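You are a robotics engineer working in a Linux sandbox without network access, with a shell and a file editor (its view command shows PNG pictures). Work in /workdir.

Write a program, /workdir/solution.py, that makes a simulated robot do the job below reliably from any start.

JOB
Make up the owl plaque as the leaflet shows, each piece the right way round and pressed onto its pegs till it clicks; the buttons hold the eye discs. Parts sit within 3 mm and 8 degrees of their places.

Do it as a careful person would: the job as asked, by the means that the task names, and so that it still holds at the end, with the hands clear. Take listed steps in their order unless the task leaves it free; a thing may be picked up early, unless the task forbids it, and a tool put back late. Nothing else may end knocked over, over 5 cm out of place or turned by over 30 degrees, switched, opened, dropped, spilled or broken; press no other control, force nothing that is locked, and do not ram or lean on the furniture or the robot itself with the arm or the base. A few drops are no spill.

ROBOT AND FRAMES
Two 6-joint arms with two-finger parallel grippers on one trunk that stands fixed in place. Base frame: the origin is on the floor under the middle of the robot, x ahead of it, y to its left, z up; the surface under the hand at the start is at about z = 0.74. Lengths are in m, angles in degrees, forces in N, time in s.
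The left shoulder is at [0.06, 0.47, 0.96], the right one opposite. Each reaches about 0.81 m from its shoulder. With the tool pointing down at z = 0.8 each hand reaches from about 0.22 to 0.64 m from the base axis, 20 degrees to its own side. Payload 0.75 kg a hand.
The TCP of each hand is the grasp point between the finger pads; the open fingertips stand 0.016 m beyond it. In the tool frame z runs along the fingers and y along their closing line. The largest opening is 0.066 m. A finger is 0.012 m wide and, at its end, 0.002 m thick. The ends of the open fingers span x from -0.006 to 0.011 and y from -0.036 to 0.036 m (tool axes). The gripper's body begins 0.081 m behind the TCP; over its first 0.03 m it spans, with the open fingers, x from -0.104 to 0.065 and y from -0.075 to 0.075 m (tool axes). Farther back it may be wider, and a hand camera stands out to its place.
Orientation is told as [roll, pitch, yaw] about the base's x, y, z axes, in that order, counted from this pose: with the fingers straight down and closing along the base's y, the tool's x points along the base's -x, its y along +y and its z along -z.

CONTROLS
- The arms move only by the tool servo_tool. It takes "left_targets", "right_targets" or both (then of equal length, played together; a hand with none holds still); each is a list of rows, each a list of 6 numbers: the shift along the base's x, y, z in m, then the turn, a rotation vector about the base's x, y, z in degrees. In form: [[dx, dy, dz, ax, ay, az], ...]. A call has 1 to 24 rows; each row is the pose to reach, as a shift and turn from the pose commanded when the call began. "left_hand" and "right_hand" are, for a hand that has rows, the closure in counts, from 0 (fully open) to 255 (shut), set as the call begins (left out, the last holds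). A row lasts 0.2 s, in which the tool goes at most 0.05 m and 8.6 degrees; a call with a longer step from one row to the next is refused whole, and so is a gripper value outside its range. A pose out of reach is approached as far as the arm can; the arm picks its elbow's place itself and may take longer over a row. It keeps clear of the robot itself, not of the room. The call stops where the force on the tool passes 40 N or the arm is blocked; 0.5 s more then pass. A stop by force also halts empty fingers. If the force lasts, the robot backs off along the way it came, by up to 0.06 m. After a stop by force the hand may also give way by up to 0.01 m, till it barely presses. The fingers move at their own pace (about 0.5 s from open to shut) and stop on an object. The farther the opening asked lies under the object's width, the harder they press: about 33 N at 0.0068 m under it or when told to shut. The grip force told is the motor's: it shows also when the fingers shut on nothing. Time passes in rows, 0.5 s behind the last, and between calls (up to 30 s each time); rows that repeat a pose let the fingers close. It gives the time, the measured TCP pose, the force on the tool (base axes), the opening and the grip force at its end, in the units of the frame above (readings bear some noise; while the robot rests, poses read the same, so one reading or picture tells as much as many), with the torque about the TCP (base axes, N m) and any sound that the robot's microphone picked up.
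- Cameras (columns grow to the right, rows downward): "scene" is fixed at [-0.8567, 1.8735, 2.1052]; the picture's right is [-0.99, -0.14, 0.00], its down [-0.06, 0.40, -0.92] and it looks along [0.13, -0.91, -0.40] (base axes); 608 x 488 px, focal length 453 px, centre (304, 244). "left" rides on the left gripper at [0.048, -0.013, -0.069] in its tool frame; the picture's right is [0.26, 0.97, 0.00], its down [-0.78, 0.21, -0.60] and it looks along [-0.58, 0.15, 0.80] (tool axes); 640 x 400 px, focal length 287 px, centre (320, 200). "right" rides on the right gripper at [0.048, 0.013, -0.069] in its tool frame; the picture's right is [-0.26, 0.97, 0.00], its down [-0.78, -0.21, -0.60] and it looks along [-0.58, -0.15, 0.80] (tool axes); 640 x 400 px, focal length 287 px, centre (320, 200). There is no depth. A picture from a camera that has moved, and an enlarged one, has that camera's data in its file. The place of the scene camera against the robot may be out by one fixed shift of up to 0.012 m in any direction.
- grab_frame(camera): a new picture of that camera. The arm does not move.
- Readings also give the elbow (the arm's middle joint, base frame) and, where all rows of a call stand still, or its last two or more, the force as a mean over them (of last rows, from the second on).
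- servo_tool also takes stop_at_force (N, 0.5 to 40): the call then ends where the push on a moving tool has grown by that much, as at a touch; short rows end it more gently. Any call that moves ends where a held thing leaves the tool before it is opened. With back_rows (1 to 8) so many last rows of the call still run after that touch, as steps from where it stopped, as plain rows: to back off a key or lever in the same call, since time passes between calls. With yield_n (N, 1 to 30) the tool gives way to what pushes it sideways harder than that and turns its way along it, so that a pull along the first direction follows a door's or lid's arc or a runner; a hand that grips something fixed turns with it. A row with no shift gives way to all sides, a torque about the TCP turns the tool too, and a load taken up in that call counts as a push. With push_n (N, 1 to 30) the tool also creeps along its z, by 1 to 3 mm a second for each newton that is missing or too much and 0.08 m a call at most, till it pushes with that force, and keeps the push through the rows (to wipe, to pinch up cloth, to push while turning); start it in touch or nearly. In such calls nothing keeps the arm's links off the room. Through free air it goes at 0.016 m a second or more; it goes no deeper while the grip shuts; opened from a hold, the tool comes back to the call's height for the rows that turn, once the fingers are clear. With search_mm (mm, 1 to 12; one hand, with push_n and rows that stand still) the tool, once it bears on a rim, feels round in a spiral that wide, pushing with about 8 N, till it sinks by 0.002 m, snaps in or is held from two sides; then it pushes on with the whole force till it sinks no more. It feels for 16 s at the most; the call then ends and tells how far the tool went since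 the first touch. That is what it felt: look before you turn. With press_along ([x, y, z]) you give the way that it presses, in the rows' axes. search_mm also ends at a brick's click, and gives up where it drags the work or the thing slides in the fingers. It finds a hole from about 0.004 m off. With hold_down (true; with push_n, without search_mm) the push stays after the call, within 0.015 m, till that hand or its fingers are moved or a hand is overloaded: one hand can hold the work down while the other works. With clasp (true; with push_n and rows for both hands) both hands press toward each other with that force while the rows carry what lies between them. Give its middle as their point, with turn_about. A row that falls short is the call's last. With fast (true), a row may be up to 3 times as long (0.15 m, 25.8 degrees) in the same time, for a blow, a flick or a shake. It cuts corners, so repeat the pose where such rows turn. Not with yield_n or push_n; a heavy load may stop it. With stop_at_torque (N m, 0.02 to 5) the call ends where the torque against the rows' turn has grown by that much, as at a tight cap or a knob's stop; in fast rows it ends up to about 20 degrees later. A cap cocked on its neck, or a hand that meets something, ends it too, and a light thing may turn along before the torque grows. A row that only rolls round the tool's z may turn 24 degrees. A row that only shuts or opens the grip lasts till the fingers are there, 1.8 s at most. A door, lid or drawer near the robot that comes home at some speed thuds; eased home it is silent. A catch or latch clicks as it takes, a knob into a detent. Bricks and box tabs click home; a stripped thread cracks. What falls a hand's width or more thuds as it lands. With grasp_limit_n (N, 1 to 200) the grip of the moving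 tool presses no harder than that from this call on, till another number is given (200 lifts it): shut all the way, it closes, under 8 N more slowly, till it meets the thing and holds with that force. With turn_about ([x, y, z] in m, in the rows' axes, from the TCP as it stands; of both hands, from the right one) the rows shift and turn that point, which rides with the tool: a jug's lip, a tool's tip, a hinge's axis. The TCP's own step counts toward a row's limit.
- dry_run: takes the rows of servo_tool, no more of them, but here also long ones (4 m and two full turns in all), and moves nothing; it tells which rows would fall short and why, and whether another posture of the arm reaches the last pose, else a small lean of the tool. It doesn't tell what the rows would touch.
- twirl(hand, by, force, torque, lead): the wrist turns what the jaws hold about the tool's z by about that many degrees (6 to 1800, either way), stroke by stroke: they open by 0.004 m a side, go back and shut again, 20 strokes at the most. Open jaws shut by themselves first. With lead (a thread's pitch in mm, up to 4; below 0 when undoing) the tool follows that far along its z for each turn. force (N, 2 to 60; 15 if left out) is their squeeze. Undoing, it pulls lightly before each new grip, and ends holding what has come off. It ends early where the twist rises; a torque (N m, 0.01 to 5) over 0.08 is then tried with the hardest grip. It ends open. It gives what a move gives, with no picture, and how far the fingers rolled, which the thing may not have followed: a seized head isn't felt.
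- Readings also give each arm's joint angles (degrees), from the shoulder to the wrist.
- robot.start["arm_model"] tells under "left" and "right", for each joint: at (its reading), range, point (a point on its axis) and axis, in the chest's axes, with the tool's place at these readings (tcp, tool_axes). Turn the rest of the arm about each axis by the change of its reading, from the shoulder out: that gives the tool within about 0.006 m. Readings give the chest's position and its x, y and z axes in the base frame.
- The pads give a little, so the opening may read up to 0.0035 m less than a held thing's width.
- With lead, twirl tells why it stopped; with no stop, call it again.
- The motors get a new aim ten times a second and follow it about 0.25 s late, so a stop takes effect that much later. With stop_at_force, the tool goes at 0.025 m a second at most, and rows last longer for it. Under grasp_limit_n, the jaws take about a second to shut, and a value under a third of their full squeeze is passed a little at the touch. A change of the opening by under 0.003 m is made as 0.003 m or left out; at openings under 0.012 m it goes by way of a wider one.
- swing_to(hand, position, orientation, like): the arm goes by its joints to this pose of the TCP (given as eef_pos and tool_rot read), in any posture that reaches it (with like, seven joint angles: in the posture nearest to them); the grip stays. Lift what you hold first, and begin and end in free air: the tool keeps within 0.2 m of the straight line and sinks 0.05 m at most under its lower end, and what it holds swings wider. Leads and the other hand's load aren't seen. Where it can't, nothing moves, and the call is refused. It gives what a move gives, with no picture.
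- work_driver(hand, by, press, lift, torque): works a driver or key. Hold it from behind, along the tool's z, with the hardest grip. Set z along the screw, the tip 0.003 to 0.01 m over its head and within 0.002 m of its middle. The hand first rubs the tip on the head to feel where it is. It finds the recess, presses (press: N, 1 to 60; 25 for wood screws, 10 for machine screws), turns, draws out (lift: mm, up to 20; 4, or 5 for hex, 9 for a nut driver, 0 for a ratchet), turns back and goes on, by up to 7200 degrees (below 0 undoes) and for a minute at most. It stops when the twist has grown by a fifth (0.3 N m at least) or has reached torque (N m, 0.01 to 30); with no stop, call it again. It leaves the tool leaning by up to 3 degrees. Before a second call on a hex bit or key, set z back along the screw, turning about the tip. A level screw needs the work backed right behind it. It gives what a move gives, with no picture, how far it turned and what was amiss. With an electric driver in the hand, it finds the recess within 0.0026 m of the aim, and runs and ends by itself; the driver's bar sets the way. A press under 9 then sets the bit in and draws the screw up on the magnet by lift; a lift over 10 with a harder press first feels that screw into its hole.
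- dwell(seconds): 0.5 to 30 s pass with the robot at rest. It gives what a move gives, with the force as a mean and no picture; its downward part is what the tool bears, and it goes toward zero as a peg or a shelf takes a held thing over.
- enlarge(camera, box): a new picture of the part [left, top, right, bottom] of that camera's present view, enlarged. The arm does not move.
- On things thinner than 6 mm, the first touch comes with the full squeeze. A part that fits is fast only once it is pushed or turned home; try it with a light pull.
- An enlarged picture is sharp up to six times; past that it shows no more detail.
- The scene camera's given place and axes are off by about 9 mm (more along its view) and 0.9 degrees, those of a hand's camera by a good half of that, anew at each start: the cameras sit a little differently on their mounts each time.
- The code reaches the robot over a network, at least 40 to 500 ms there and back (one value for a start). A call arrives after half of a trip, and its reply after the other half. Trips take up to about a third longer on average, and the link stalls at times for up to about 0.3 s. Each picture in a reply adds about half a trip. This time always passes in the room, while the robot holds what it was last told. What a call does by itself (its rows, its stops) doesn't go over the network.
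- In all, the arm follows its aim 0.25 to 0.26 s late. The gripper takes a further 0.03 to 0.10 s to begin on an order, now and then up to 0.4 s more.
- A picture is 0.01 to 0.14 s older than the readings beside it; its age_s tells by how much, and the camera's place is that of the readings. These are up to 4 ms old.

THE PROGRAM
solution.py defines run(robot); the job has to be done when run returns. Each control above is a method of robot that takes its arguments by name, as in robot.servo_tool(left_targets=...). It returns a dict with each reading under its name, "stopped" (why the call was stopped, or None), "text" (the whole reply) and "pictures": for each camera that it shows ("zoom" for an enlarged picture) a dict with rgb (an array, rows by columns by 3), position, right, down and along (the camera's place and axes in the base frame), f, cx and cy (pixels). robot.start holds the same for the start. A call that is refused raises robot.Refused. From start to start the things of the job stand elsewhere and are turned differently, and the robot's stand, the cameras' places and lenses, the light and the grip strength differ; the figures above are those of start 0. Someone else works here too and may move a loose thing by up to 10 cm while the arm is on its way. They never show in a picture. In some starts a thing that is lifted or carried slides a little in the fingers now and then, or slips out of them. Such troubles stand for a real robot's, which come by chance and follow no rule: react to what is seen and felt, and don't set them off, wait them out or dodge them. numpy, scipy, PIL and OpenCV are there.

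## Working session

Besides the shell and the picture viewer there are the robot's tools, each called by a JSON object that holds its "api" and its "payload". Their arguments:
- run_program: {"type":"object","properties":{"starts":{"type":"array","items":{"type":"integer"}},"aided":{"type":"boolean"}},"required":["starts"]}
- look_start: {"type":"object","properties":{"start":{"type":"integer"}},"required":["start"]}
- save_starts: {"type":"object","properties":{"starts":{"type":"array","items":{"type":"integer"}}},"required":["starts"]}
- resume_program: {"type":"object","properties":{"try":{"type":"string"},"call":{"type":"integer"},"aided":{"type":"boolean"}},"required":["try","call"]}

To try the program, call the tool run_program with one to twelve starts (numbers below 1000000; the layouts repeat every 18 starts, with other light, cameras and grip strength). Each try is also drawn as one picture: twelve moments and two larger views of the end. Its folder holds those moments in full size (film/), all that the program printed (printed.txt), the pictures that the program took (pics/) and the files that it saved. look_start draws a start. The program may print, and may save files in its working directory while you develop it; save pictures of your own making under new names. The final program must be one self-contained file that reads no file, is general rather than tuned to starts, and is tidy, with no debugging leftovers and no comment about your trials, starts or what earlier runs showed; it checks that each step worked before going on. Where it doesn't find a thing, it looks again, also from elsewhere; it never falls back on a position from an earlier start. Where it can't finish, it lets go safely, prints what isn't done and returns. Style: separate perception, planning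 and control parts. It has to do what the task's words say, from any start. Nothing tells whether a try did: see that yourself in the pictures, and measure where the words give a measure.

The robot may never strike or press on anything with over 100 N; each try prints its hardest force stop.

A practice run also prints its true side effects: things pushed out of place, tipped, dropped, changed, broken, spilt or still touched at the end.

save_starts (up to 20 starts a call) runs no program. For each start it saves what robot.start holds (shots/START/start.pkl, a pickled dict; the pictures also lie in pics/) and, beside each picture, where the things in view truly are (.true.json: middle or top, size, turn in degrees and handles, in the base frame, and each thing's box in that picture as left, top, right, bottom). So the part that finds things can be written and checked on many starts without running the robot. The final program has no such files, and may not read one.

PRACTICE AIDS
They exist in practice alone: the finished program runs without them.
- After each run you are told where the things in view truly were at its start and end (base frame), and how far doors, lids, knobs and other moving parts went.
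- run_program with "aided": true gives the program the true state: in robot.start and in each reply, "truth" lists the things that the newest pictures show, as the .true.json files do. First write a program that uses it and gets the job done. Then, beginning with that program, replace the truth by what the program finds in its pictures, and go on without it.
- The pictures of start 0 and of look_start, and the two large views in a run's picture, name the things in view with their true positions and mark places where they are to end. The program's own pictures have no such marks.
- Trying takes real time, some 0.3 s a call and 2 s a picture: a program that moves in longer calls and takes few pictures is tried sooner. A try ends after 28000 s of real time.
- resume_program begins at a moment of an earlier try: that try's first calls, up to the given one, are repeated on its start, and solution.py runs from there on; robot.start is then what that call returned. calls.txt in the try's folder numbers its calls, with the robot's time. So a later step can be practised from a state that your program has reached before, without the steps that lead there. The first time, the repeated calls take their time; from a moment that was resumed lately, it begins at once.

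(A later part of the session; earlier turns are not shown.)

```bash
cd /workdir && cat dev/src/60_job.py
```

```text
# ======================================================================================
# The job
# ======================================================================================

class Job:
    """Surveys the mat, then takes the pieces to their places one after another."""
    # Postures for the left hand (the right one's are mirrored): the tool's x, y and z, its yaw and its lean.
    LOOKOUTS = [(0.30, 0.28, 1.00, 0, 10), (0.45, 0.28, 0.98, 0, 0), (0.33, 0.05, 1.02, 0, 10)]
    OTHER_LOOKOUTS = [(0.27, 0.42, 0.95, -20, 15), (0.42, 0.42, 0.92, -50, 0), (0.38, 0.15, 0.92, 30, 0),
                      (0.27, 0.12, 0.93, -20, 15), (0.29, 0.15, 0.91, -90, 0)]
    REST = (0.30, 0.46, 1.00, 0, 0)
    # Where a piece is aimed, in turn, while it comes down on top of its pegs; after that it is gripped anew.
    AIMS = np.vstack([np.zeros((3, 2)), oval(0, 0.9, 0.9, 4)[[0, 2, 1, 3]]])
    THREADING_FORCE, PRESSING_FORCES = 6, np.arange(10, 33, 3)
    TRIES_PER_PIECE = 12

    def __init__(self, robot):
        self.robot = robot
        self.calibration = Calibration({side: Kinematics(robot.start, side) for side in SIDES})
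        self.scene = Scene(self.calibration)
        self.planner = Planner(self.calibration, self.scene)
        self.hands = {side: Hand(robot, side, self.calibration) for side in SIDES}
        self.hand = None
        self.last_seen = {}
        self.board_drawn = 0

    # ---- moving ----

    def posture(self, side, x, y, z, yaw, lean):
        mirror = 1 if side == "left" else -1
        return self.planner.joints_for(side, viewpoint((x, y * mirror, z), yaw * mirror * DEG, lean * DEG, 0))

    def use(self, side):
        """Work with this hand from now on, once the other is out of its way."""
        if self.hand not in (None, self.hands[side]):
            self.rest()
        self.hand = self.hands[side]

    def rest(self):
        self.travel(self.posture(self.hand.side, *self.REST))

    def travel(self, joints):
        self.hand.follow(self.planner.path(self.hand.side, self.hand.joints, joints, self.hand.opening))

    def go(self, tool):
        self.travel(self.planner.joints_for(self.hand.side, tool))

    def steer(self, tool, tolerance=np.inf, in_touch=False):
        """A short straight move, repeated a few times until the tool stands within the tolerance."""
        for _ in range(4):
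            self.hand.follow(self.planner.line(self.hand.side, self.hand.joints, tool), in_touch)
            if np.linalg.norm(gap_to(self.hand.tool, tool) * [1, 1, 0.6, 0.04, 0.04, 0.04]) < tolerance:
                return

    def rise(self):
        """Lift the hand straight up to the height at which it passes over everything on the mat."""
        tool = self.hand.tool
        self.steer(raised(tool, max(TABLE_Z + CARRY_HEIGHT + TIP_CLEARANCE - apply(tool, FINGERTIP)[2], 5 * MM)))

    def sink(self, tool, start, lead=3 * MM):
        """Lower the tool step by step to a pose, or till it sticks `lead` above its aim; returns its height."""
        reached = start
        for height in np.r_[np.arange(start, 0.5 * MM, -2 * MM)[1:], 0]:
            self.steer(raised(tool, height), in_touch=True)
            before, reached = reached, gap_to(tool, self.hand.tool)[2]
            if reached > max(height + lead, before - MM) and height < start - 3 * MM:
                break
        return reached

    # ---- looking ----

    def look_from(self, postures):
        views = []
        if self.hand.opening < FULL_OPENING - 5 * MM:
            self.hand.grip(FULL_OPENING)
        for joints in postures:
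            self.travel(joints)
            views.append(self.hand.look())
            self.scene.see_board(views[-1])
        return views

    def look_over(self, side, lookouts):
        self.use(side)
        return self.look_from([self.posture(side, *lookout) for lookout in lookouts])

    def look_at(self, side, target):
        self.use(side)
        return self.look_from([self.planner.joints_for(side, tool) for tool in self.planner.views_of(side, target)])

    def survey(self):
        """Calibrate the cameras on the fingers and the arms on the board, and find everything."""
        for side, hand in self.hands.items():
            view = hand.look(self.robot.start)
            view.hidden[:] = 0
            self.calibration.see_fingers(view, find_fingers(view, hand.opening))
            hand.swing(self.posture(side, *self.REST))
        views = []
        for lookouts in self.LOOKOUTS, self.OTHER_LOOKOUTS:
            for side in SIDES:
                views += self.look_over(side, lookouts)
            if self.scene.board_found:
                break
        else:
            raise Trouble("the back board was not found")
        for side in reversed(SIDES):
            self.scene.leaflet = find_leaflet([view.refresh() for view in views])
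            self.look_at(side, self.scene.board[:3, 3])
        self.scene.leaflet = find_leaflet([view.refresh() for view in views])
        self.planner.leaflet_margin = 8 * MM
        self.scene.take_stock(views)

    def seek_near(self, shape, spot):
        """Look closely for a missing piece; one that stands on its edge is pushed over."""
        target = levelled(spot)[:3, 3]
        side = max(SIDES, key=lambda side: (len(self.planner.views_of(side, target)), side == self.hand.side))
        views = self.look_at(side, target)
        self.scene.take_stock(views)
        if self.scene.missing(shape) and len(views) > 1 and not self.scene.find_fallen(views, shape, target[:2]):
            for patch in self.scene.patches(views, shape, target[:2], 0.12)[:1]:
                self.push_over(patch)
                self.scene.take_stock(self.look_at(side, patch[:3, 3]))

    def seek(self, shape):
        """Look for a missing piece where it was last seen, all over the mat, at likely patches and on the board."""
        if shape in self.last_seen:
            self.seek_near(shape, self.last_seen.pop(shape))
        views = []
        for lookouts, side in itertools.product((self.LOOKOUTS, self.OTHER_LOOKOUTS), SIDES):
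            if not self.scene.missing(shape):
                return
            views += self.look_over(side, lookouts)
            self.scene.take_stock(views[-len(lookouts):])
        for spot in self.scene.patches(views, shape)[:2] + [self.scene.board]:
            if self.scene.missing(shape):
                self.seek_near(shape, spot)

    def sight(self):
        """Look at the board and at any piece in the fingers; returns whether the board was seen."""
        view = self.hand.look()
        if self.scene.held and not self.scene.see_held(view):
            raise Trouble(f"the {self.scene.held.shape.name} does not sit in the fingers as it should")
        return self.scene.see_board(view)

    def hover(self, tool_from):
        """Go to a pose that hangs on the board's, and see the board; from higher up if it does not show."""
        for _ in range(3):
            expected = self.scene.board
            for height in 0, 0.05, 0.1:
                self.go(raised(tool_from(), height))
                if self.sight():
                    break
            else:
                raise Trouble("the board is not where it was")
            if distance(expected, self.scene.board) < 15 * MM:
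                if height > 0:
                    self.go(tool_from())
                return
            self.rise()
            if not np.isfinite(self.planner.strain(self.hand.side, tool_from(), self.hand.opening)):
                break
        raise Trouble("the board has been moved")

    # ---- handling things ----

    def slide_board(self, shift):
        """Pinch the board's middle peg and slide the board away from the robot, or back."""
        side, pinching = self.planner.slide(shift)
        self.use(side)
        self.hand.grip(PINCHES[PEG][0].width + PICK_MARGIN)
        self.hover(lambda: raised(self.scene.board @ pinching, CARRY_HEIGHT))
        self.steer(raised(self.scene.board @ pinching, 14 * MM), 2 * MM)
        self.sight()
        self.steer(self.scene.board @ pinching, 1.2 * MM)
        self.hand.grip(0)
        if not 2 * MM < self.hand.opening < 8 * MM:
            raise Trouble("the fingers missed the board's peg")
        before = self.scene.board
        self.steer(frame((shift, 0, 0)) @ self.hand.tool, in_touch=True)
        self.calibration.restart("board", frame((shift, 0, 0)) @ before)
        self.board_drawn += shift
        self.hand.grip(self.hand.opening + PICK_MARGIN)
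        self.rise()
        self.look_at(side, self.scene.board[:3, 3])
        self.board_drawn += self.scene.board[0, 3] - before[0, 3] - shift

    def push_over(self, across):
        """Sweep the shut fingertips across the spot where a piece may stand on its edge."""
        side, first, last = self.planner.sweep(across)
        self.use(side)
        self.hand.grip(0)
        self.go(raised(first, CARRY_HEIGHT))
        self.steer(first, 1.5 * MM)
        self.steer(last)
        self.rise()

    def pick(self, move):
        """Take up a piece; returns False, with the scene brought up to date, if it is not as was thought."""
        grip, piece = move.grip, move.piece._replace(pose=move.source)
        self.scene.loose = self.scene.others(move.piece) + [piece]
        self.calibration.restart("piece", piece.pose)
        self.last_seen[piece.shape] = piece.pose
        self.use(grip.side)
        self.go(raised(piece.pose @ grip.taking.pose, CARRY_HEIGHT))
        self.hand.grip(grip.pinch.width + PICK_MARGIN)
        for height, tolerance in (14 * MM, 2 * MM), (0, 1.2 * MM), (None, None):
            before, piece = piece, self.scene.see_piece(self.hand.look(), piece)
            if piece is None:
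                raise Trouble(f"the {before.shape.name} is not seen where it was")
            if not much_the_same(before, piece):
                self.rise()
                return False
            if height is not None:
                self.steer(raised(piece.pose @ grip.taking.pose, height), tolerance)
        self.hand.grip(grip.pinch.width - FIRM_SQUEEZE)
        if not -5 * MM < self.hand.opening - grip.pinch.width < 2 * MM:
            self.scene.loose = self.scene.others(piece)
            self.hand.grip(grip.pinch.width + PICK_MARGIN)
            self.rise()
            self.push_over(levelled(turned(piece.pose @ grip.axes, np.pi / 2)))
            raise Trouble(f"the fingers missed the {piece.shape.name}")
        in_tool = inverse(self.hand.tool) @ piece.pose @ grip.rocked
        self.scene.take(piece, frame((0, -(in_tool @ grip.axes)[1, 3], 0)) @ in_tool, grip.pinch)
        self.rise()
        return True

    def release(self):
        """Open the fingers a little and lift them off; returns the piece where it was let go."""
        piece = self.scene.held._replace(pose=self.hand.tool @ self.scene.held.pose)
        self.hand.grip(self.hand.opening + 2 * MM + RELEASE_MARGIN)
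        self.scene.held, self.last_seen[piece.shape] = None, piece.pose
        self.rise()
        return piece

    def lay_down(self, pose):
        self.go(raised(pose, CARRY_HEIGHT) @ inverse(self.scene.held.pose))
        self.sight()
        tool = pose @ inverse(self.scene.held.pose)
        self.steer(raised(tool, 5 * MM))
        self.sink(raised(tool, -MM), 6 * MM)
        piece = self.release()
        self.scene.loose.append(piece._replace(pose=levelled(piece.pose)))

    def turn_over(self):
        """Stand the held piece on its end, and draw it over that end as it swings in a light grip."""
        side = self.hand.side
        self.steer(raised(self.hand.tool, self.scene.held.shape.radius))
        way, spot = self.planner.turning_way(side, self.hand.tool)
        self.go(raised(way[0], CARRY_HEIGHT))
        self.steer(raised(way[0], 8 * MM), 2 * MM)
        touch = self.sink(raised(way[0], -8 * MM), 16 * MM) - 8 * MM
        self.hand.grip(self.hand.opening - LIGHT_SQUEEZE)
        joints = np.tile(self.hand.joints, (len(way), 1))
        self.hand.follow(self.planner.joints_for(side, raised(way, touch - 3 * MM), joints), in_touch=True)
        self.scene.loose.append(Thing(self.release().shape, spot))
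        self.steer(raised(self.hand.tool, 20 * MM))

    def thread(self, move):
        """Lower the held piece onto its pegs; where it lands on top of them, lift it, look and try again."""
        def tool(height, aim=(0, 0)):
            return self.scene.board @ frame((*aim, height)) @ move.goal @ inverse(self.scene.held.pose)

        over = move.place.peg_height + 3 * MM
        for count, aim in enumerate(self.AIMS):
            if count % 2 == 0:
                self.hover(lambda: tool(max(CARRY_HEIGHT - move.goal[2, 3], over + 19 * MM)))
            self.hover(lambda: tool(over + 4 * MM))
            self.steer(tool(over, aim), 1.5 * MM)
            lead = np.clip(self.hand.give(self.THREADING_FORCE), 3.5 * MM, 6.5 * MM)
            if self.sink(tool(-2 * MM, aim), over + 2 * MM, lead) < 6 * MM:
                return
            self.calibration.loosen("board")
            self.steer(tool(over + 4 * MM))
        raise Trouble(f"the {move.place.shape.name} does not go onto its pegs")

    def press(self, move):
        """Press on the piece with the shut fingertips, harder and harder till it clicks."""
        tool = self.scene.board @ move.goal @ move.grip.pressing(move.place.shape)
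        clicks = self.hand.clicks
        self.hand.grip(0)
        self.steer(raised(tool, 5 * MM), 1.5 * MM)
        self.sink(raised(tool, -2 * MM), 7 * MM)
        touching = self.hand.joints
        for force in self.PRESSING_FORCES:
            if self.hand.clicks > clicks:
                break
            self.hand.bear_down(touching, force)
        self.hand.bear_down(touching, 0)
        self.calibration.loosen("board")
        self.rise()

    def inspect(self, place):
        view = self.hand.look()
        return self.scene.see_board(view) and self.scene.see_seated(view, place)

    def put_on(self, move):
        """Thread the held piece onto its pegs and press it home."""
        place, clicks = move.place, self.hand.clicks
        self.thread(move)
        self.release()
        self.calibration.loosen("board")
        for _ in range(2):
            if self.hand.clicks > clicks:
                break
            if not self.inspect(place):
                raise Trouble(f"the {place.shape.name} is not at its place")
            if not place.clicks:
                break
            self.press(move)
        else:
            if self.hand.clicks == clicks:
                print(f"The {place.shape.name} has had the full push, though no click was heard.")
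        self.scene.filled.append(place)

    def carry_out(self, move):
        if not self.pick(move):
            return
        if move.goal is None:
            self.turn_over()
        elif move.place is None:
            self.lay_down(move.goal)
        else:
            self.put_on(move)

    def recover(self):
        """After trouble: lift the hand clear and lay down what it still holds."""
        held = self.scene.held
        if held and self.hand.opening < self.scene.pinch.width - 6 * MM:
            self.scene.held, self.last_seen[held.shape] = None, self.hand.tool @ held.pose
        elif not held:
            self.hand.grip(self.hand.opening + RELEASE_MARGIN)
        self.calibration.loosen("board")
        self.rise()
        self.hand.swing(self.planner.joints_for(self.hand.side, raised(self.hand.tool, 0.03), self.hand.joints))
        if self.scene.held:
            self.lay_down(self.planner.spot_for_held(self.hand.side, self.hand.tool))

    # ---- the whole ----

    def advance(self, places):
        """Bring one piece to one of these places, or nearer to it."""
        shape = places[0].shape
        if self.scene.missing(shape) >= len(places):
            self.seek(shape)
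        if self.scene.missing(shape) >= len(places):
            raise Trouble(f"no loose {shape.name} was found")
        shift = self.planner.board_shift(places[0], self.board_drawn) if shape in (PERCH, BELLY) else 0
        if abs(shift) > 5 * MM:
            self.slide_board(shift)
        move = self.planner.next_transfer(places)
        try:
            self.carry_out(move)
        except Trouble:
            self.planner.troubles.append(move.grip)
            raise

    def persist(self, action, done, tries):
        """Repeat an action until its aim is reached, getting clear after any trouble."""
        troubled = False
        for _ in range(tries):
            try:
                if troubled:
                    self.recover()
                troubled = False
                action()
            except (Trouble, self.robot.Refused) as trouble:
                print(f"Trying again: {trouble}.")
                troubled = True
            if done():
                return
        raise Trouble("too many tries have failed")

    def open_places(self, places):
        return [place for place in places if place not in self.scene.filled]

    def withdraw(self):
        """Let go of whatever is held, on the mat if that can be done, and take the hand out of the way."""
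        for action in self.recover, self.let_go, self.rest:
            try:
                action()
            except (Trouble, self.robot.Refused) as trouble:
                print(f"While withdrawing: {trouble}.")

    def let_go(self):
        if self.scene.held:
            self.release()

    def run(self):
        try:
            self.survey()
            for step in STEPS:
                self.persist(lambda: self.advance(self.open_places(step)), lambda: not self.open_places(step),
                             self.TRIES_PER_PIECE * len(step))
            self.rest()
            print("The owl plaque is made up.")
        except (Trouble, self.robot.Refused) as trouble:
            print(f"Giving up: {trouble}.")
            if self.hand:
                self.withdraw()
            print("Not done: " + ", ".join(place.shape.name for place in self.open_places(PLACES)) + ".")


def run(robot):
    Job(robot).run()
```

```bash
cd /workdir && cat dev/src/35_scene.py dev/src/25_finding.py; cat dev/mk.sh dev/x5.py dev/brief.sh dev/rp.py dev/ed.py
```

```text
# ======================================================================================
# The scene
# ======================================================================================

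def hulls_of(things):
    return [apply(thing.pose, thing.shape.corners) for thing in things]


def footprint(shape):
    return at_height(resample(shape.outline, 6 * MM)[0], 0)


def room_among(points, things):
    """Each point's distance from the nearest of the things."""
    room = np.full(points.shape[:-1], 0.05)
    for thing in things:
        local = apply(inverse(thing.pose), points)
        near = np.linalg.norm(local[..., :2], axis=-1) < thing.shape.radius + 0.05
        room[near] = np.minimum(room[near], thing.shape.room(local[near]))
    return room


def levelled(pose):
    return flat(*pose[:2, 3], yaw_of(pose))


def is_propped(pose):
    """Whether a piece lies on something else than the mat."""
    return pose[2, 3] > TABLE_Z + 2 * MM or tilt_of(pose) > 4 * DEG


def much_the_same(first, second):
    """Whether a piece lies with the same face up and so nearly alike that the same grip will do."""
    step = step_between(first.pose, second.pose) * [1, 1, 1, 0, 0, 0.05]
    return first.upturned == second.upturned and np.linalg.norm(step) < 15 * MM


class Scene:
    """Where the leaflet, the board and the pieces are, and which places have been filled."""
    MIDDLE, HALF_SIZE, CELL = (0.44, 0.0), (0.30, 0.56), 5 * MM
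    GRID = grid_around(MIDDLE, HALF_SIZE, CELL)

    def __init__(self, calibration):
        self.calibration = calibration
        self.leaflet = None
        self.board_found = False
        self.loose, self.filled = [], []
        self.bare_mat = np.zeros(self.GRID.shape[:2], bool)
        # The piece in the fingers, in the tool's axes; its pose there since it was grasped or last slid; the pinch.
        self.held = self.grasp = self.pinch = None

    @property
    def board(self):
        return self.calibration.thing("board")

    def seated(self):
        return [Thing(place.shape, self.board @ place.pose) for place in self.filled]

    def others(self, piece):
        return [thing for thing in self.loose if thing is not piece]

    def obstacles(self, piece=None):
        pegs = [peg._replace(pose=self.board @ peg.pose) for peg in PEGS]
        return [Thing(BOARD, self.board)] + pegs + self.seated() + self.others(piece)

    def missing(self, shape):
        """How many pieces of a shape are neither on the plaque nor known to lie anywhere."""
        return sum(place.shape is shape for place in PLACES) - sum(
            thing.shape is shape for thing in self.loose + self.filled)

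    def on_bare_mat(self, points):
        cells = np.int32(np.round((points[..., :2] - self.GRID[0, 0]) / self.CELL))
        column, row = np.moveaxis(np.clip(cells, 0, np.array(self.bare_mat.shape[::-1]) - 1), -1, 0)
        return self.bare_mat[row, column]

    def _without_leaflet(self, view):
        if self.leaflet is None:
            return view.refresh()
        depth, width, height = LEAFLET_SIZE
        corners = [(x, y, z) for x, z in ((0, 0), (depth / 3, height / 3)) for y in (-width / 2, width / 2)]
        return view.without([apply(self.leaflet, corners)], margin=0)

    def see_board(self, view):
        """Look for the board, where it was or anywhere else, and calibrate on it."""
        clear = view.without(hulls_of([Thing(self.held.shape, view.tool @ self.held.pose)] if self.held else []))
        if self.board_found:
            lean = self.calibration.lean(clear, self.board)
            found = track(clear.without(hulls_of(self.seated())), BOARD, self.board, lean, 0.12)
        else:
            lean = self.calibration.lean(clear, flat(*self.MIDDLE, 0))
            found = next(iter(find_all(clear, BOARD, self.MIDDLE, self.HALF_SIZE, lean)), None)
        if not convincing(found, LEAST_SEEN if self.board_found else 0.35):
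            return False
        if not self.board_found:
            self.calibration.restart("board", levelled(found.pose))
        self.calibration.see_thing(clear, "board", found)
        self.board_found = True
        view.refresh()
        return True

    def see_piece(self, view, piece):
        """Bring a loose piece up to date from this view and return it; one that is gone is forgotten."""
        self.loose = self.others(piece)
        clear = view.without(hulls_of(self.loose), margin=0)
        lean = self.calibration.lean(clear, piece.pose)
        if is_propped(piece.pose):
            found = fit([clear], piece.shape.seen_from, piece.pose,
                        lying_spread(piece.shape, lean + [0.5 * MM, 2 * DEG, 2 * DEG]))
        else:
            found = track(clear.without(hulls_of(self.seated()), margin=0), piece.shape, piece.pose, lean, 0.12)
        if not convincing(found) or any(other.shape is piece.shape and distance(other.pose, found.pose) < 12 * MM
                                        for other in self.loose):
            return None
        self.calibration.see_thing(clear, "piece", found)
        view.refresh()
        pose = self.calibration.thing("piece")
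        self.loose.append(Thing(piece.shape, pose, piece.upturned or shows_underside(view, piece.shape, pose)))
        return self.loose[-1]

    def take(self, piece, pose_in_tool, pinch):
        self.loose = self.others(piece)
        self.held, self.grasp, self.pinch = piece._replace(pose=pose_in_tool), pose_in_tool, pinch

    def see_held(self, view):
        """Bring the held piece's pose up to date; returns whether it was seen."""
        found, has_slid = find_held(view.refresh(), self.held.shape, self.grasp, self.pinch)
        if found.agreement < 0.45:
            return False
        self.held = self.held._replace(pose=found.pose)
        if has_slid:
            self.grasp = found.pose
        return True

    def see_seated(self, view, place):
        """Whether the view shows a piece at its place on the board."""
        seat = self.board @ place.pose
        clear = view.without(hulls_of(thing for thing in self.seated() if thing.shape is not DISC), margin=0)
        found = fit([clear], place.shape.seen_from, seat, lying_spread(place.shape, [2 * MM, 2 * DEG, 2 * DEG]))
        step = step_between(seat, found.pose)
        return convincing(found) and np.linalg.norm(step[:2]) < 3 * MM and step[2] < 4 * MM and abs(step[5]) < 7 * DEG

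    def take_stock(self, views):
        """Note the bare mat, and add the missing pieces that lie on it, each from the view that shows it best."""
        sightings = []
        for view in views:
            clear = self._without_leaflet(view.without(hulls_of(self.seated() + self.loose), margin=0))
            self.bare_mat |= clear.from_above(MAT, self.GRID, TABLE_Z) > 0
            lean = self.calibration.lean(clear, flat(*self.MIDDLE, 0))
            for shape in filter(self.missing, PIECES):
                for found in find_all(clear, shape, self.MIDDLE, self.HALF_SIZE, lean, self.missing(shape) + 2):
                    sightings.append((merit(found), Thing(shape, levelled(found.pose))))
        for _, thing in sorted(sightings, key=lambda sighting: -sighting[0]):
            room = room_among(apply(thing.pose, footprint(thing.shape)), self.obstacles())
            if self.missing(thing.shape) and room.min() > 2 * MM:
                self.loose.append(thing)

    def patches(self, views, shape, centre=MIDDLE, half_size=HALF_SIZE):
        """Spots amid bare mat, with x across them, where a missing piece may be though its outline is not seen."""
        known = hulls_of([Thing(BOARD, self.board)] + self.seated() + self.loose)
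        clear = [self._without_leaflet(view.without(known)) for view in views]
        around = at_height(oval(0, shape.radius / MM + 15, shape.radius / MM + 15), 0)
        return [spot for spot in find_patches(clear, shape, centre, half_size)
                if self.on_bare_mat(apply(spot, around)).mean() > 0.6]

    def find_fallen(self, views, shape, centre):
        """Add a missing piece that lies on or against other things near `centre`; returns whether one was found."""
        known = [thing for thing in self.loose + self.seated() if thing.shape is shape]
        for found in find_propped([self._without_leaflet(view) for view in views], shape, centre, 0.12):
            if all(distance(found.pose, thing.pose) > 8 * MM for thing in known):
                self.loose.append(Thing(shape, found.pose if is_propped(found.pose) else levelled(found.pose)))
                return True
        return False


LEAST_SEEN = 0.02


def convincing(found, seen=0.3):
    return bool(found is not None and found.seen >= seen and found.agreement >= 0.6)


def merit(found):
    return found.agreement * min(found.seen + 0.3, 1)


def lying_spread(shape, lean):
    """How freely a lying part is fitted; `lean` holds the doubts about its height and two tilts."""
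    return np.r_[0.02, 0.02, lean, 1e-4 if shape.round else 0.3]


def find_all(view, shape, centre, half_size, lean, count=4):
    """The well-fitting poses of a shape that lies on the mat near `centre`, the best first."""
    reach = 12 * MM if shape is BOARD else 5 * MM
    fits = [fit([view], shape.seen_from, pose, lying_spread(shape, lean), reach)
            for pose in search(view, shape, centre, half_size, TABLE_Z, count)]
    return sorted(filter(convincing, fits), key=merit, reverse=True)


def track(view, shape, pose, lean, half_size):
    """The shape where it is expected, a little way off if it has been pushed, or else within `half_size`."""
    def settled(shifts):
        fits = [fit([view], shape.seen_from, pose @ flat(x, y, 0, 0), lying_spread(shape, lean)) for x, y in shifts]
        return [found for found in fits if convincing(found, LEAST_SEEN)]

    fits = settled([(0, 0)])
    for more in (lambda: settled(oval(0, 4, 4, 6)), lambda: find_all(view, shape, pose[:2, 3], half_size, lean)):
        if not any(found.agreement > 0.8 for found in fits):
            fits += more()
    return max(fits, key=lambda found: found.agreement + 0.05 * (found is fits[0]), default=None)


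def find_propped(views, shape, centre, half_size):
    """Poses of a piece that may lie at any height and tilt, fitted to several views at once, the best first."""
    starts = [pose for view in views for z in (0, 10 * MM, 20 * MM)
              for pose in search(view, shape, centre, half_size, TABLE_Z + z)]
    spread = [0.02, 0.02, 0.02, 0.4, 0.4, 1e-4 if shape.round else 0.4]
    fits = [fit(views, shape.seen_from, pose, spread, 8 * MM) for pose in starts]
    return sorted(filter(convincing, fits), key=merit, reverse=True)


def find_held(view, shape, grasp, pinch):
    """A held piece's fit in the tool's axes, and whether it has slid or swung since it had the pose `grasp`."""
    pads = flat(pinch.x, pinch.y, pinch.yaw, shape.height / 2)

    def outline_from(eye):
        return carried(shape.seen_from(apply(pads, eye), lifted=True), inverse(pads))

    def settle(slide, x_doubt, z_doubt, swing_doubt):
        spread = [x_doubt, 0.7 * MM, z_doubt, DEG, swing_doubt, 1e-4 if shape.round else 3 * DEG]
        found = fit([view], outline_from, view.tool @ grasp @ pads @ slide, spread, 4 * MM)
        return found._replace(pose=inverse(view.tool) @ found.pose @ inverse(pads))

    def support(found):
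        return len(found.edges.points) * (found.agreement - 0.4)

    firm = settle(frame(), MM, 0.3 * MM, DEG)
    loose = [settle(frame((0, 0, z * MM), (0, swing * DEG, 0)), 0.7 * MM, 1.5 * MM, 8 * DEG)
             for z, swing in ((0, 0), (-3, 0), (0, 12), (0, -12), (0, 26), (0, -26))]
    if max(found.agreement for found in loose + [firm]) < 0.7:
        loose += [settle(frame((x * MM, 0, 0)), 4 * MM, MM, 5 * DEG) for x in (-8, -3, 3, 8)]
    slid = max(loose, key=support)
    has_slid = support(slid) > support(firm) + 0.2 * len(firm.edges.points)
    return slid if has_slid else firm, has_slid


def socket_lights(view, shape, pose):
    """For each socket's spot that is in sight, the brightness of the spot and of the face around it."""
    for x in shape.sockets_mm:
        pixels = view.project(apply(pose, [at_height(oval(x, size, size, 16), shape.height) for size in (1.2, 5.5)]))
        if view.shows(pixels).all():
            spot, around = colour_of(sample(view.image, pixels))[..., 0]
            yield np.percentile(spot, 85), np.percentile(around, 25)


def shows_underside(view, shape, pose):
    return any(shape.is_socket(*lights) for lights in socket_lights(view, shape, pose))


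def find_patches(views, shape, centre, half_size):
    """Poses, with x across them, of patches of about a piece's colour and size, the largest first."""
    cell = 1.5 * MM
    grid = grid_around(centre, half_size, cell)
    votes = np.array([view.from_above(shape.colour, grid, TABLE_Z + 8 * MM) for view in views])
    agreed = (np.sum(votes > 0, axis=0) >= 2) & (votes.sum(axis=0) > np.abs(votes).sum(axis=0) / 2)
    labels = ndimage.label(agreed)[0]
    areas = np.bincount(labels.ravel()) * cell ** 2
    for label in np.argsort(-areas):
        if 0.5 < areas[label] / (shape.radius * shape.height) < 6:
            points = grid[labels == label]
            across = np.linalg.eigh(np.cov(points.T))[1][:, 0]
            yield flat(*points.mean(axis=0), np.arctan2(across[1], across[0]))


def find_fingers(view, opening):
    outline = finger_contour(opening)
    starts = [(0, 0, 0), (6, 0, 0), (-6, 0, 0), (0, 6, 0), (0, -6, 0)]
    return max((fit([view], lambda eye: outline, view.tool @ frame(np.array(start) * MM),
                    [6 * MM] * 3 + [0.5 * DEG] * 3, 8 * MM, view.tool) for start in starts), key=merit)


def find_leaflet(views):
    """The pose of the middle of the leaflet's foot, with x pointing away from the robot, or None."""
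    cell, band = 4 * MM, 0.02
    grid = grid_around((0.6, 0), (0.3, 0.7), cell)
    paper, mat = (np.clip(sum(np.maximum(view.from_above(colour, grid, TABLE_Z), 0) for view in views), 0, 1)
                  for colour in (PAPER, MAT))
    window = grid_around((0, 0), (20.5 * cell, 64.5 * cell), cell) + cell / 2
    best = 0.25, None
    for yaw in np.arange(-20, 20.1, 1.5) * DEG:
        ahead, aside = np.moveaxis(window @ flat(0, 0, yaw)[:2, :2], -1, 0)
        within = np.abs(aside) < LEAFLET_SIZE[1] / 2
        sheet = within & (ahead > 0) & (ahead < band)
        around = (np.abs(aside) < LEAFLET_SIZE[1] / 2 + band) & (np.abs(ahead) < band) & ~sheet
        weights = np.float32(sheet / sheet.sum() - around / around.sum()) / 4
        score = cv2.filter2D(paper - mat, -1, weights, borderType=cv2.BORDER_CONSTANT)
        if score.max() > best[0]:
            best = score.max(), flat(*grid[np.unravel_index(score.argmax(), score.shape)], yaw)
    return best[1]


#!/bin/bash
cd /workdir; cat dev/src/*.py dev/probe.py "$@" > solution.py; python -c "import ast;ast.parse(open('solution.py').read())"
def run(robot): _main(robot, lambda r: Job(r).run())
#!/bin/bash
for d in $(for r in "$@"; do ls -d /workdir/runs/0$r*; done); do echo "##### $d"; grep -E "MOVE|Trying|Giving|Not done|made up|THREADED|None  tipz|seated.*False|fallen|SLID|PUSHED|standing|UPTURNED|full push|Error|While|snap|slid|board False.*tipz [0-5]?[0-9]\.|sink to ([6-9]|[1-9][0-9])\." $d/log.txt | awk '/sink to/{printf "x"; next} /heard/{printf "(snap)"; next} {print substr($0,1,170)}'; done
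exec(open('/workdir/dev/dv.py').read())
def load(run):
    d=glob.glob(f'/workdir/runs/0{run}' + ('' if 'start' in str(run) else '_*'))[0]; log,notes=pickle.load(open(d+'/log.pkl','rb'))
    files=sorted(f for f in glob.glob(d+'/pics/*.png') if not os.path.basename(f).startswith('000_'))
    k=0; out=[]
    for name,args,rep,pics in log:
        rep=dict(rep); rep['pictures']={}
        for c,p in pics.items():
            rep['pictures'][c]=dict(p,file=files[k]); k+=1
        out.append((name,args,rep))
    return d,out,notes
def rgbof(p): return dict(p,rgb=np.array(Image.open(p['file']).convert('RGB')))
class Replay:
    Refused=RuntimeError
    def __init__(s,run,start=None):
        s.d,s.log,s.notes=load(run); s.n=0
        s.start=pickle.load(open(s.d+'/start.pkl','rb')) if os.path.exists(s.d+'/start.pkl') else pickle.load(open(f'/workdir/shots/{s.d.split("start")[-1]}/start.pkl','rb'))
    def __getattr__(s,name):
        def call(**k):
            n,a,r=s.log[s.n]; assert n==name,(s.n,n,name); s.n+=1
            return dict(r,pictures={c:rgbof(p) for c,p in r['pictures'].items()})
        return call
import glob
def sub(a,b):
    fs=[f for f in glob.glob('/workdir/dev/src/*.py')+['/workdir/dev/probe.py'] if a in open(f).read()]
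    assert len(fs)==1,(a,fs); s=open(fs[0]).read(); assert s.count(a)==1,(a,s.count(a)); open(fs[0],'w').write(s.replace(a,b))
def between(a,b,new):
    fs=[f for f in glob.glob('/workdir/dev/src/*.py') if a in open(f).read()]
    assert len(fs)==1,(a,fs); s=open(fs[0]).read(); i=s.index(a); j=len(s) if b is None else s.index(b,i+1); open(fs[0],'w').write(s[:i]+new+s[j:])
```

```bash
cd /workdir && ls runs/034_start54 && grep -n -i "trying\|refus\|move \|giving" runs/034_start54/log.txt | cut -c1-260 | head -60
```

```text
calls.txt
film
film.png
log.pkl
log.txt
pics
printed.txt
solution.py
start.pkl
27:[59] === MOVE perch right tilt 16 rock 9.0 cost 2.26  clock None
63:[123] === MOVE belly left tilt 0 rock 0.0 cost 0.03  clock None
102:[190] === MOVE beak left tilt 24 rock 14.9 cost 7.58  clock None
104:Trying again: the left arm was stopped: out of reach.
106:[195] === MOVE beak left tilt 32 rock 14.9 cost 8.16  clock 365.2
108:Trying again: the left arm was stopped: out of reach.
110:[199] === MOVE beak left tilt 24 rock 14.9 cost 8.28  clock 373.2
112:Trying again: the left arm was stopped: out of reach.
114:[203] === MOVE beak left tilt -24 rock 14.9 cost 8.42  clock 381.1
116:Trying again: the left arm was stopped: out of reach.
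118:[207] === MOVE beak left tilt 32 rock 14.9 cost 8.86  clock 392.2
120:Trying again: the left arm was stopped: out of reach.
122:[211] === MOVE beak left tilt 16 rock 14.9 cost 8.87  clock 402.4
124:Trying again: the left arm was stopped: out of reach.
126:[215] === MOVE beak left tilt 24 rock 14.9 cost 8.98  clock 410.9
128:Trying again: the left arm was stopped: out of reach.
130:[219] === MOVE beak left tilt -24 rock 14.9 cost 9.12  clock 420.3
132:Trying again: the left arm was stopped: out of reach.
134:[224] === MOVE beak left tilt -24 rock 14.9 cost 9.41  clock 433.9
139:Trying again: the left arm was stopped: stopped in row 1 (left hand): the force on the tool passed its limit at 40 N (the readings are from after the stop); the commanded pose is now the measured one.
144:Trying again: neither arm can take the beak to its place.
149:Trying again: neither arm can take the beak to its place.
154:Trying again: neither arm can take the beak to its place.
155:Giving up: too many tries have failed.
```

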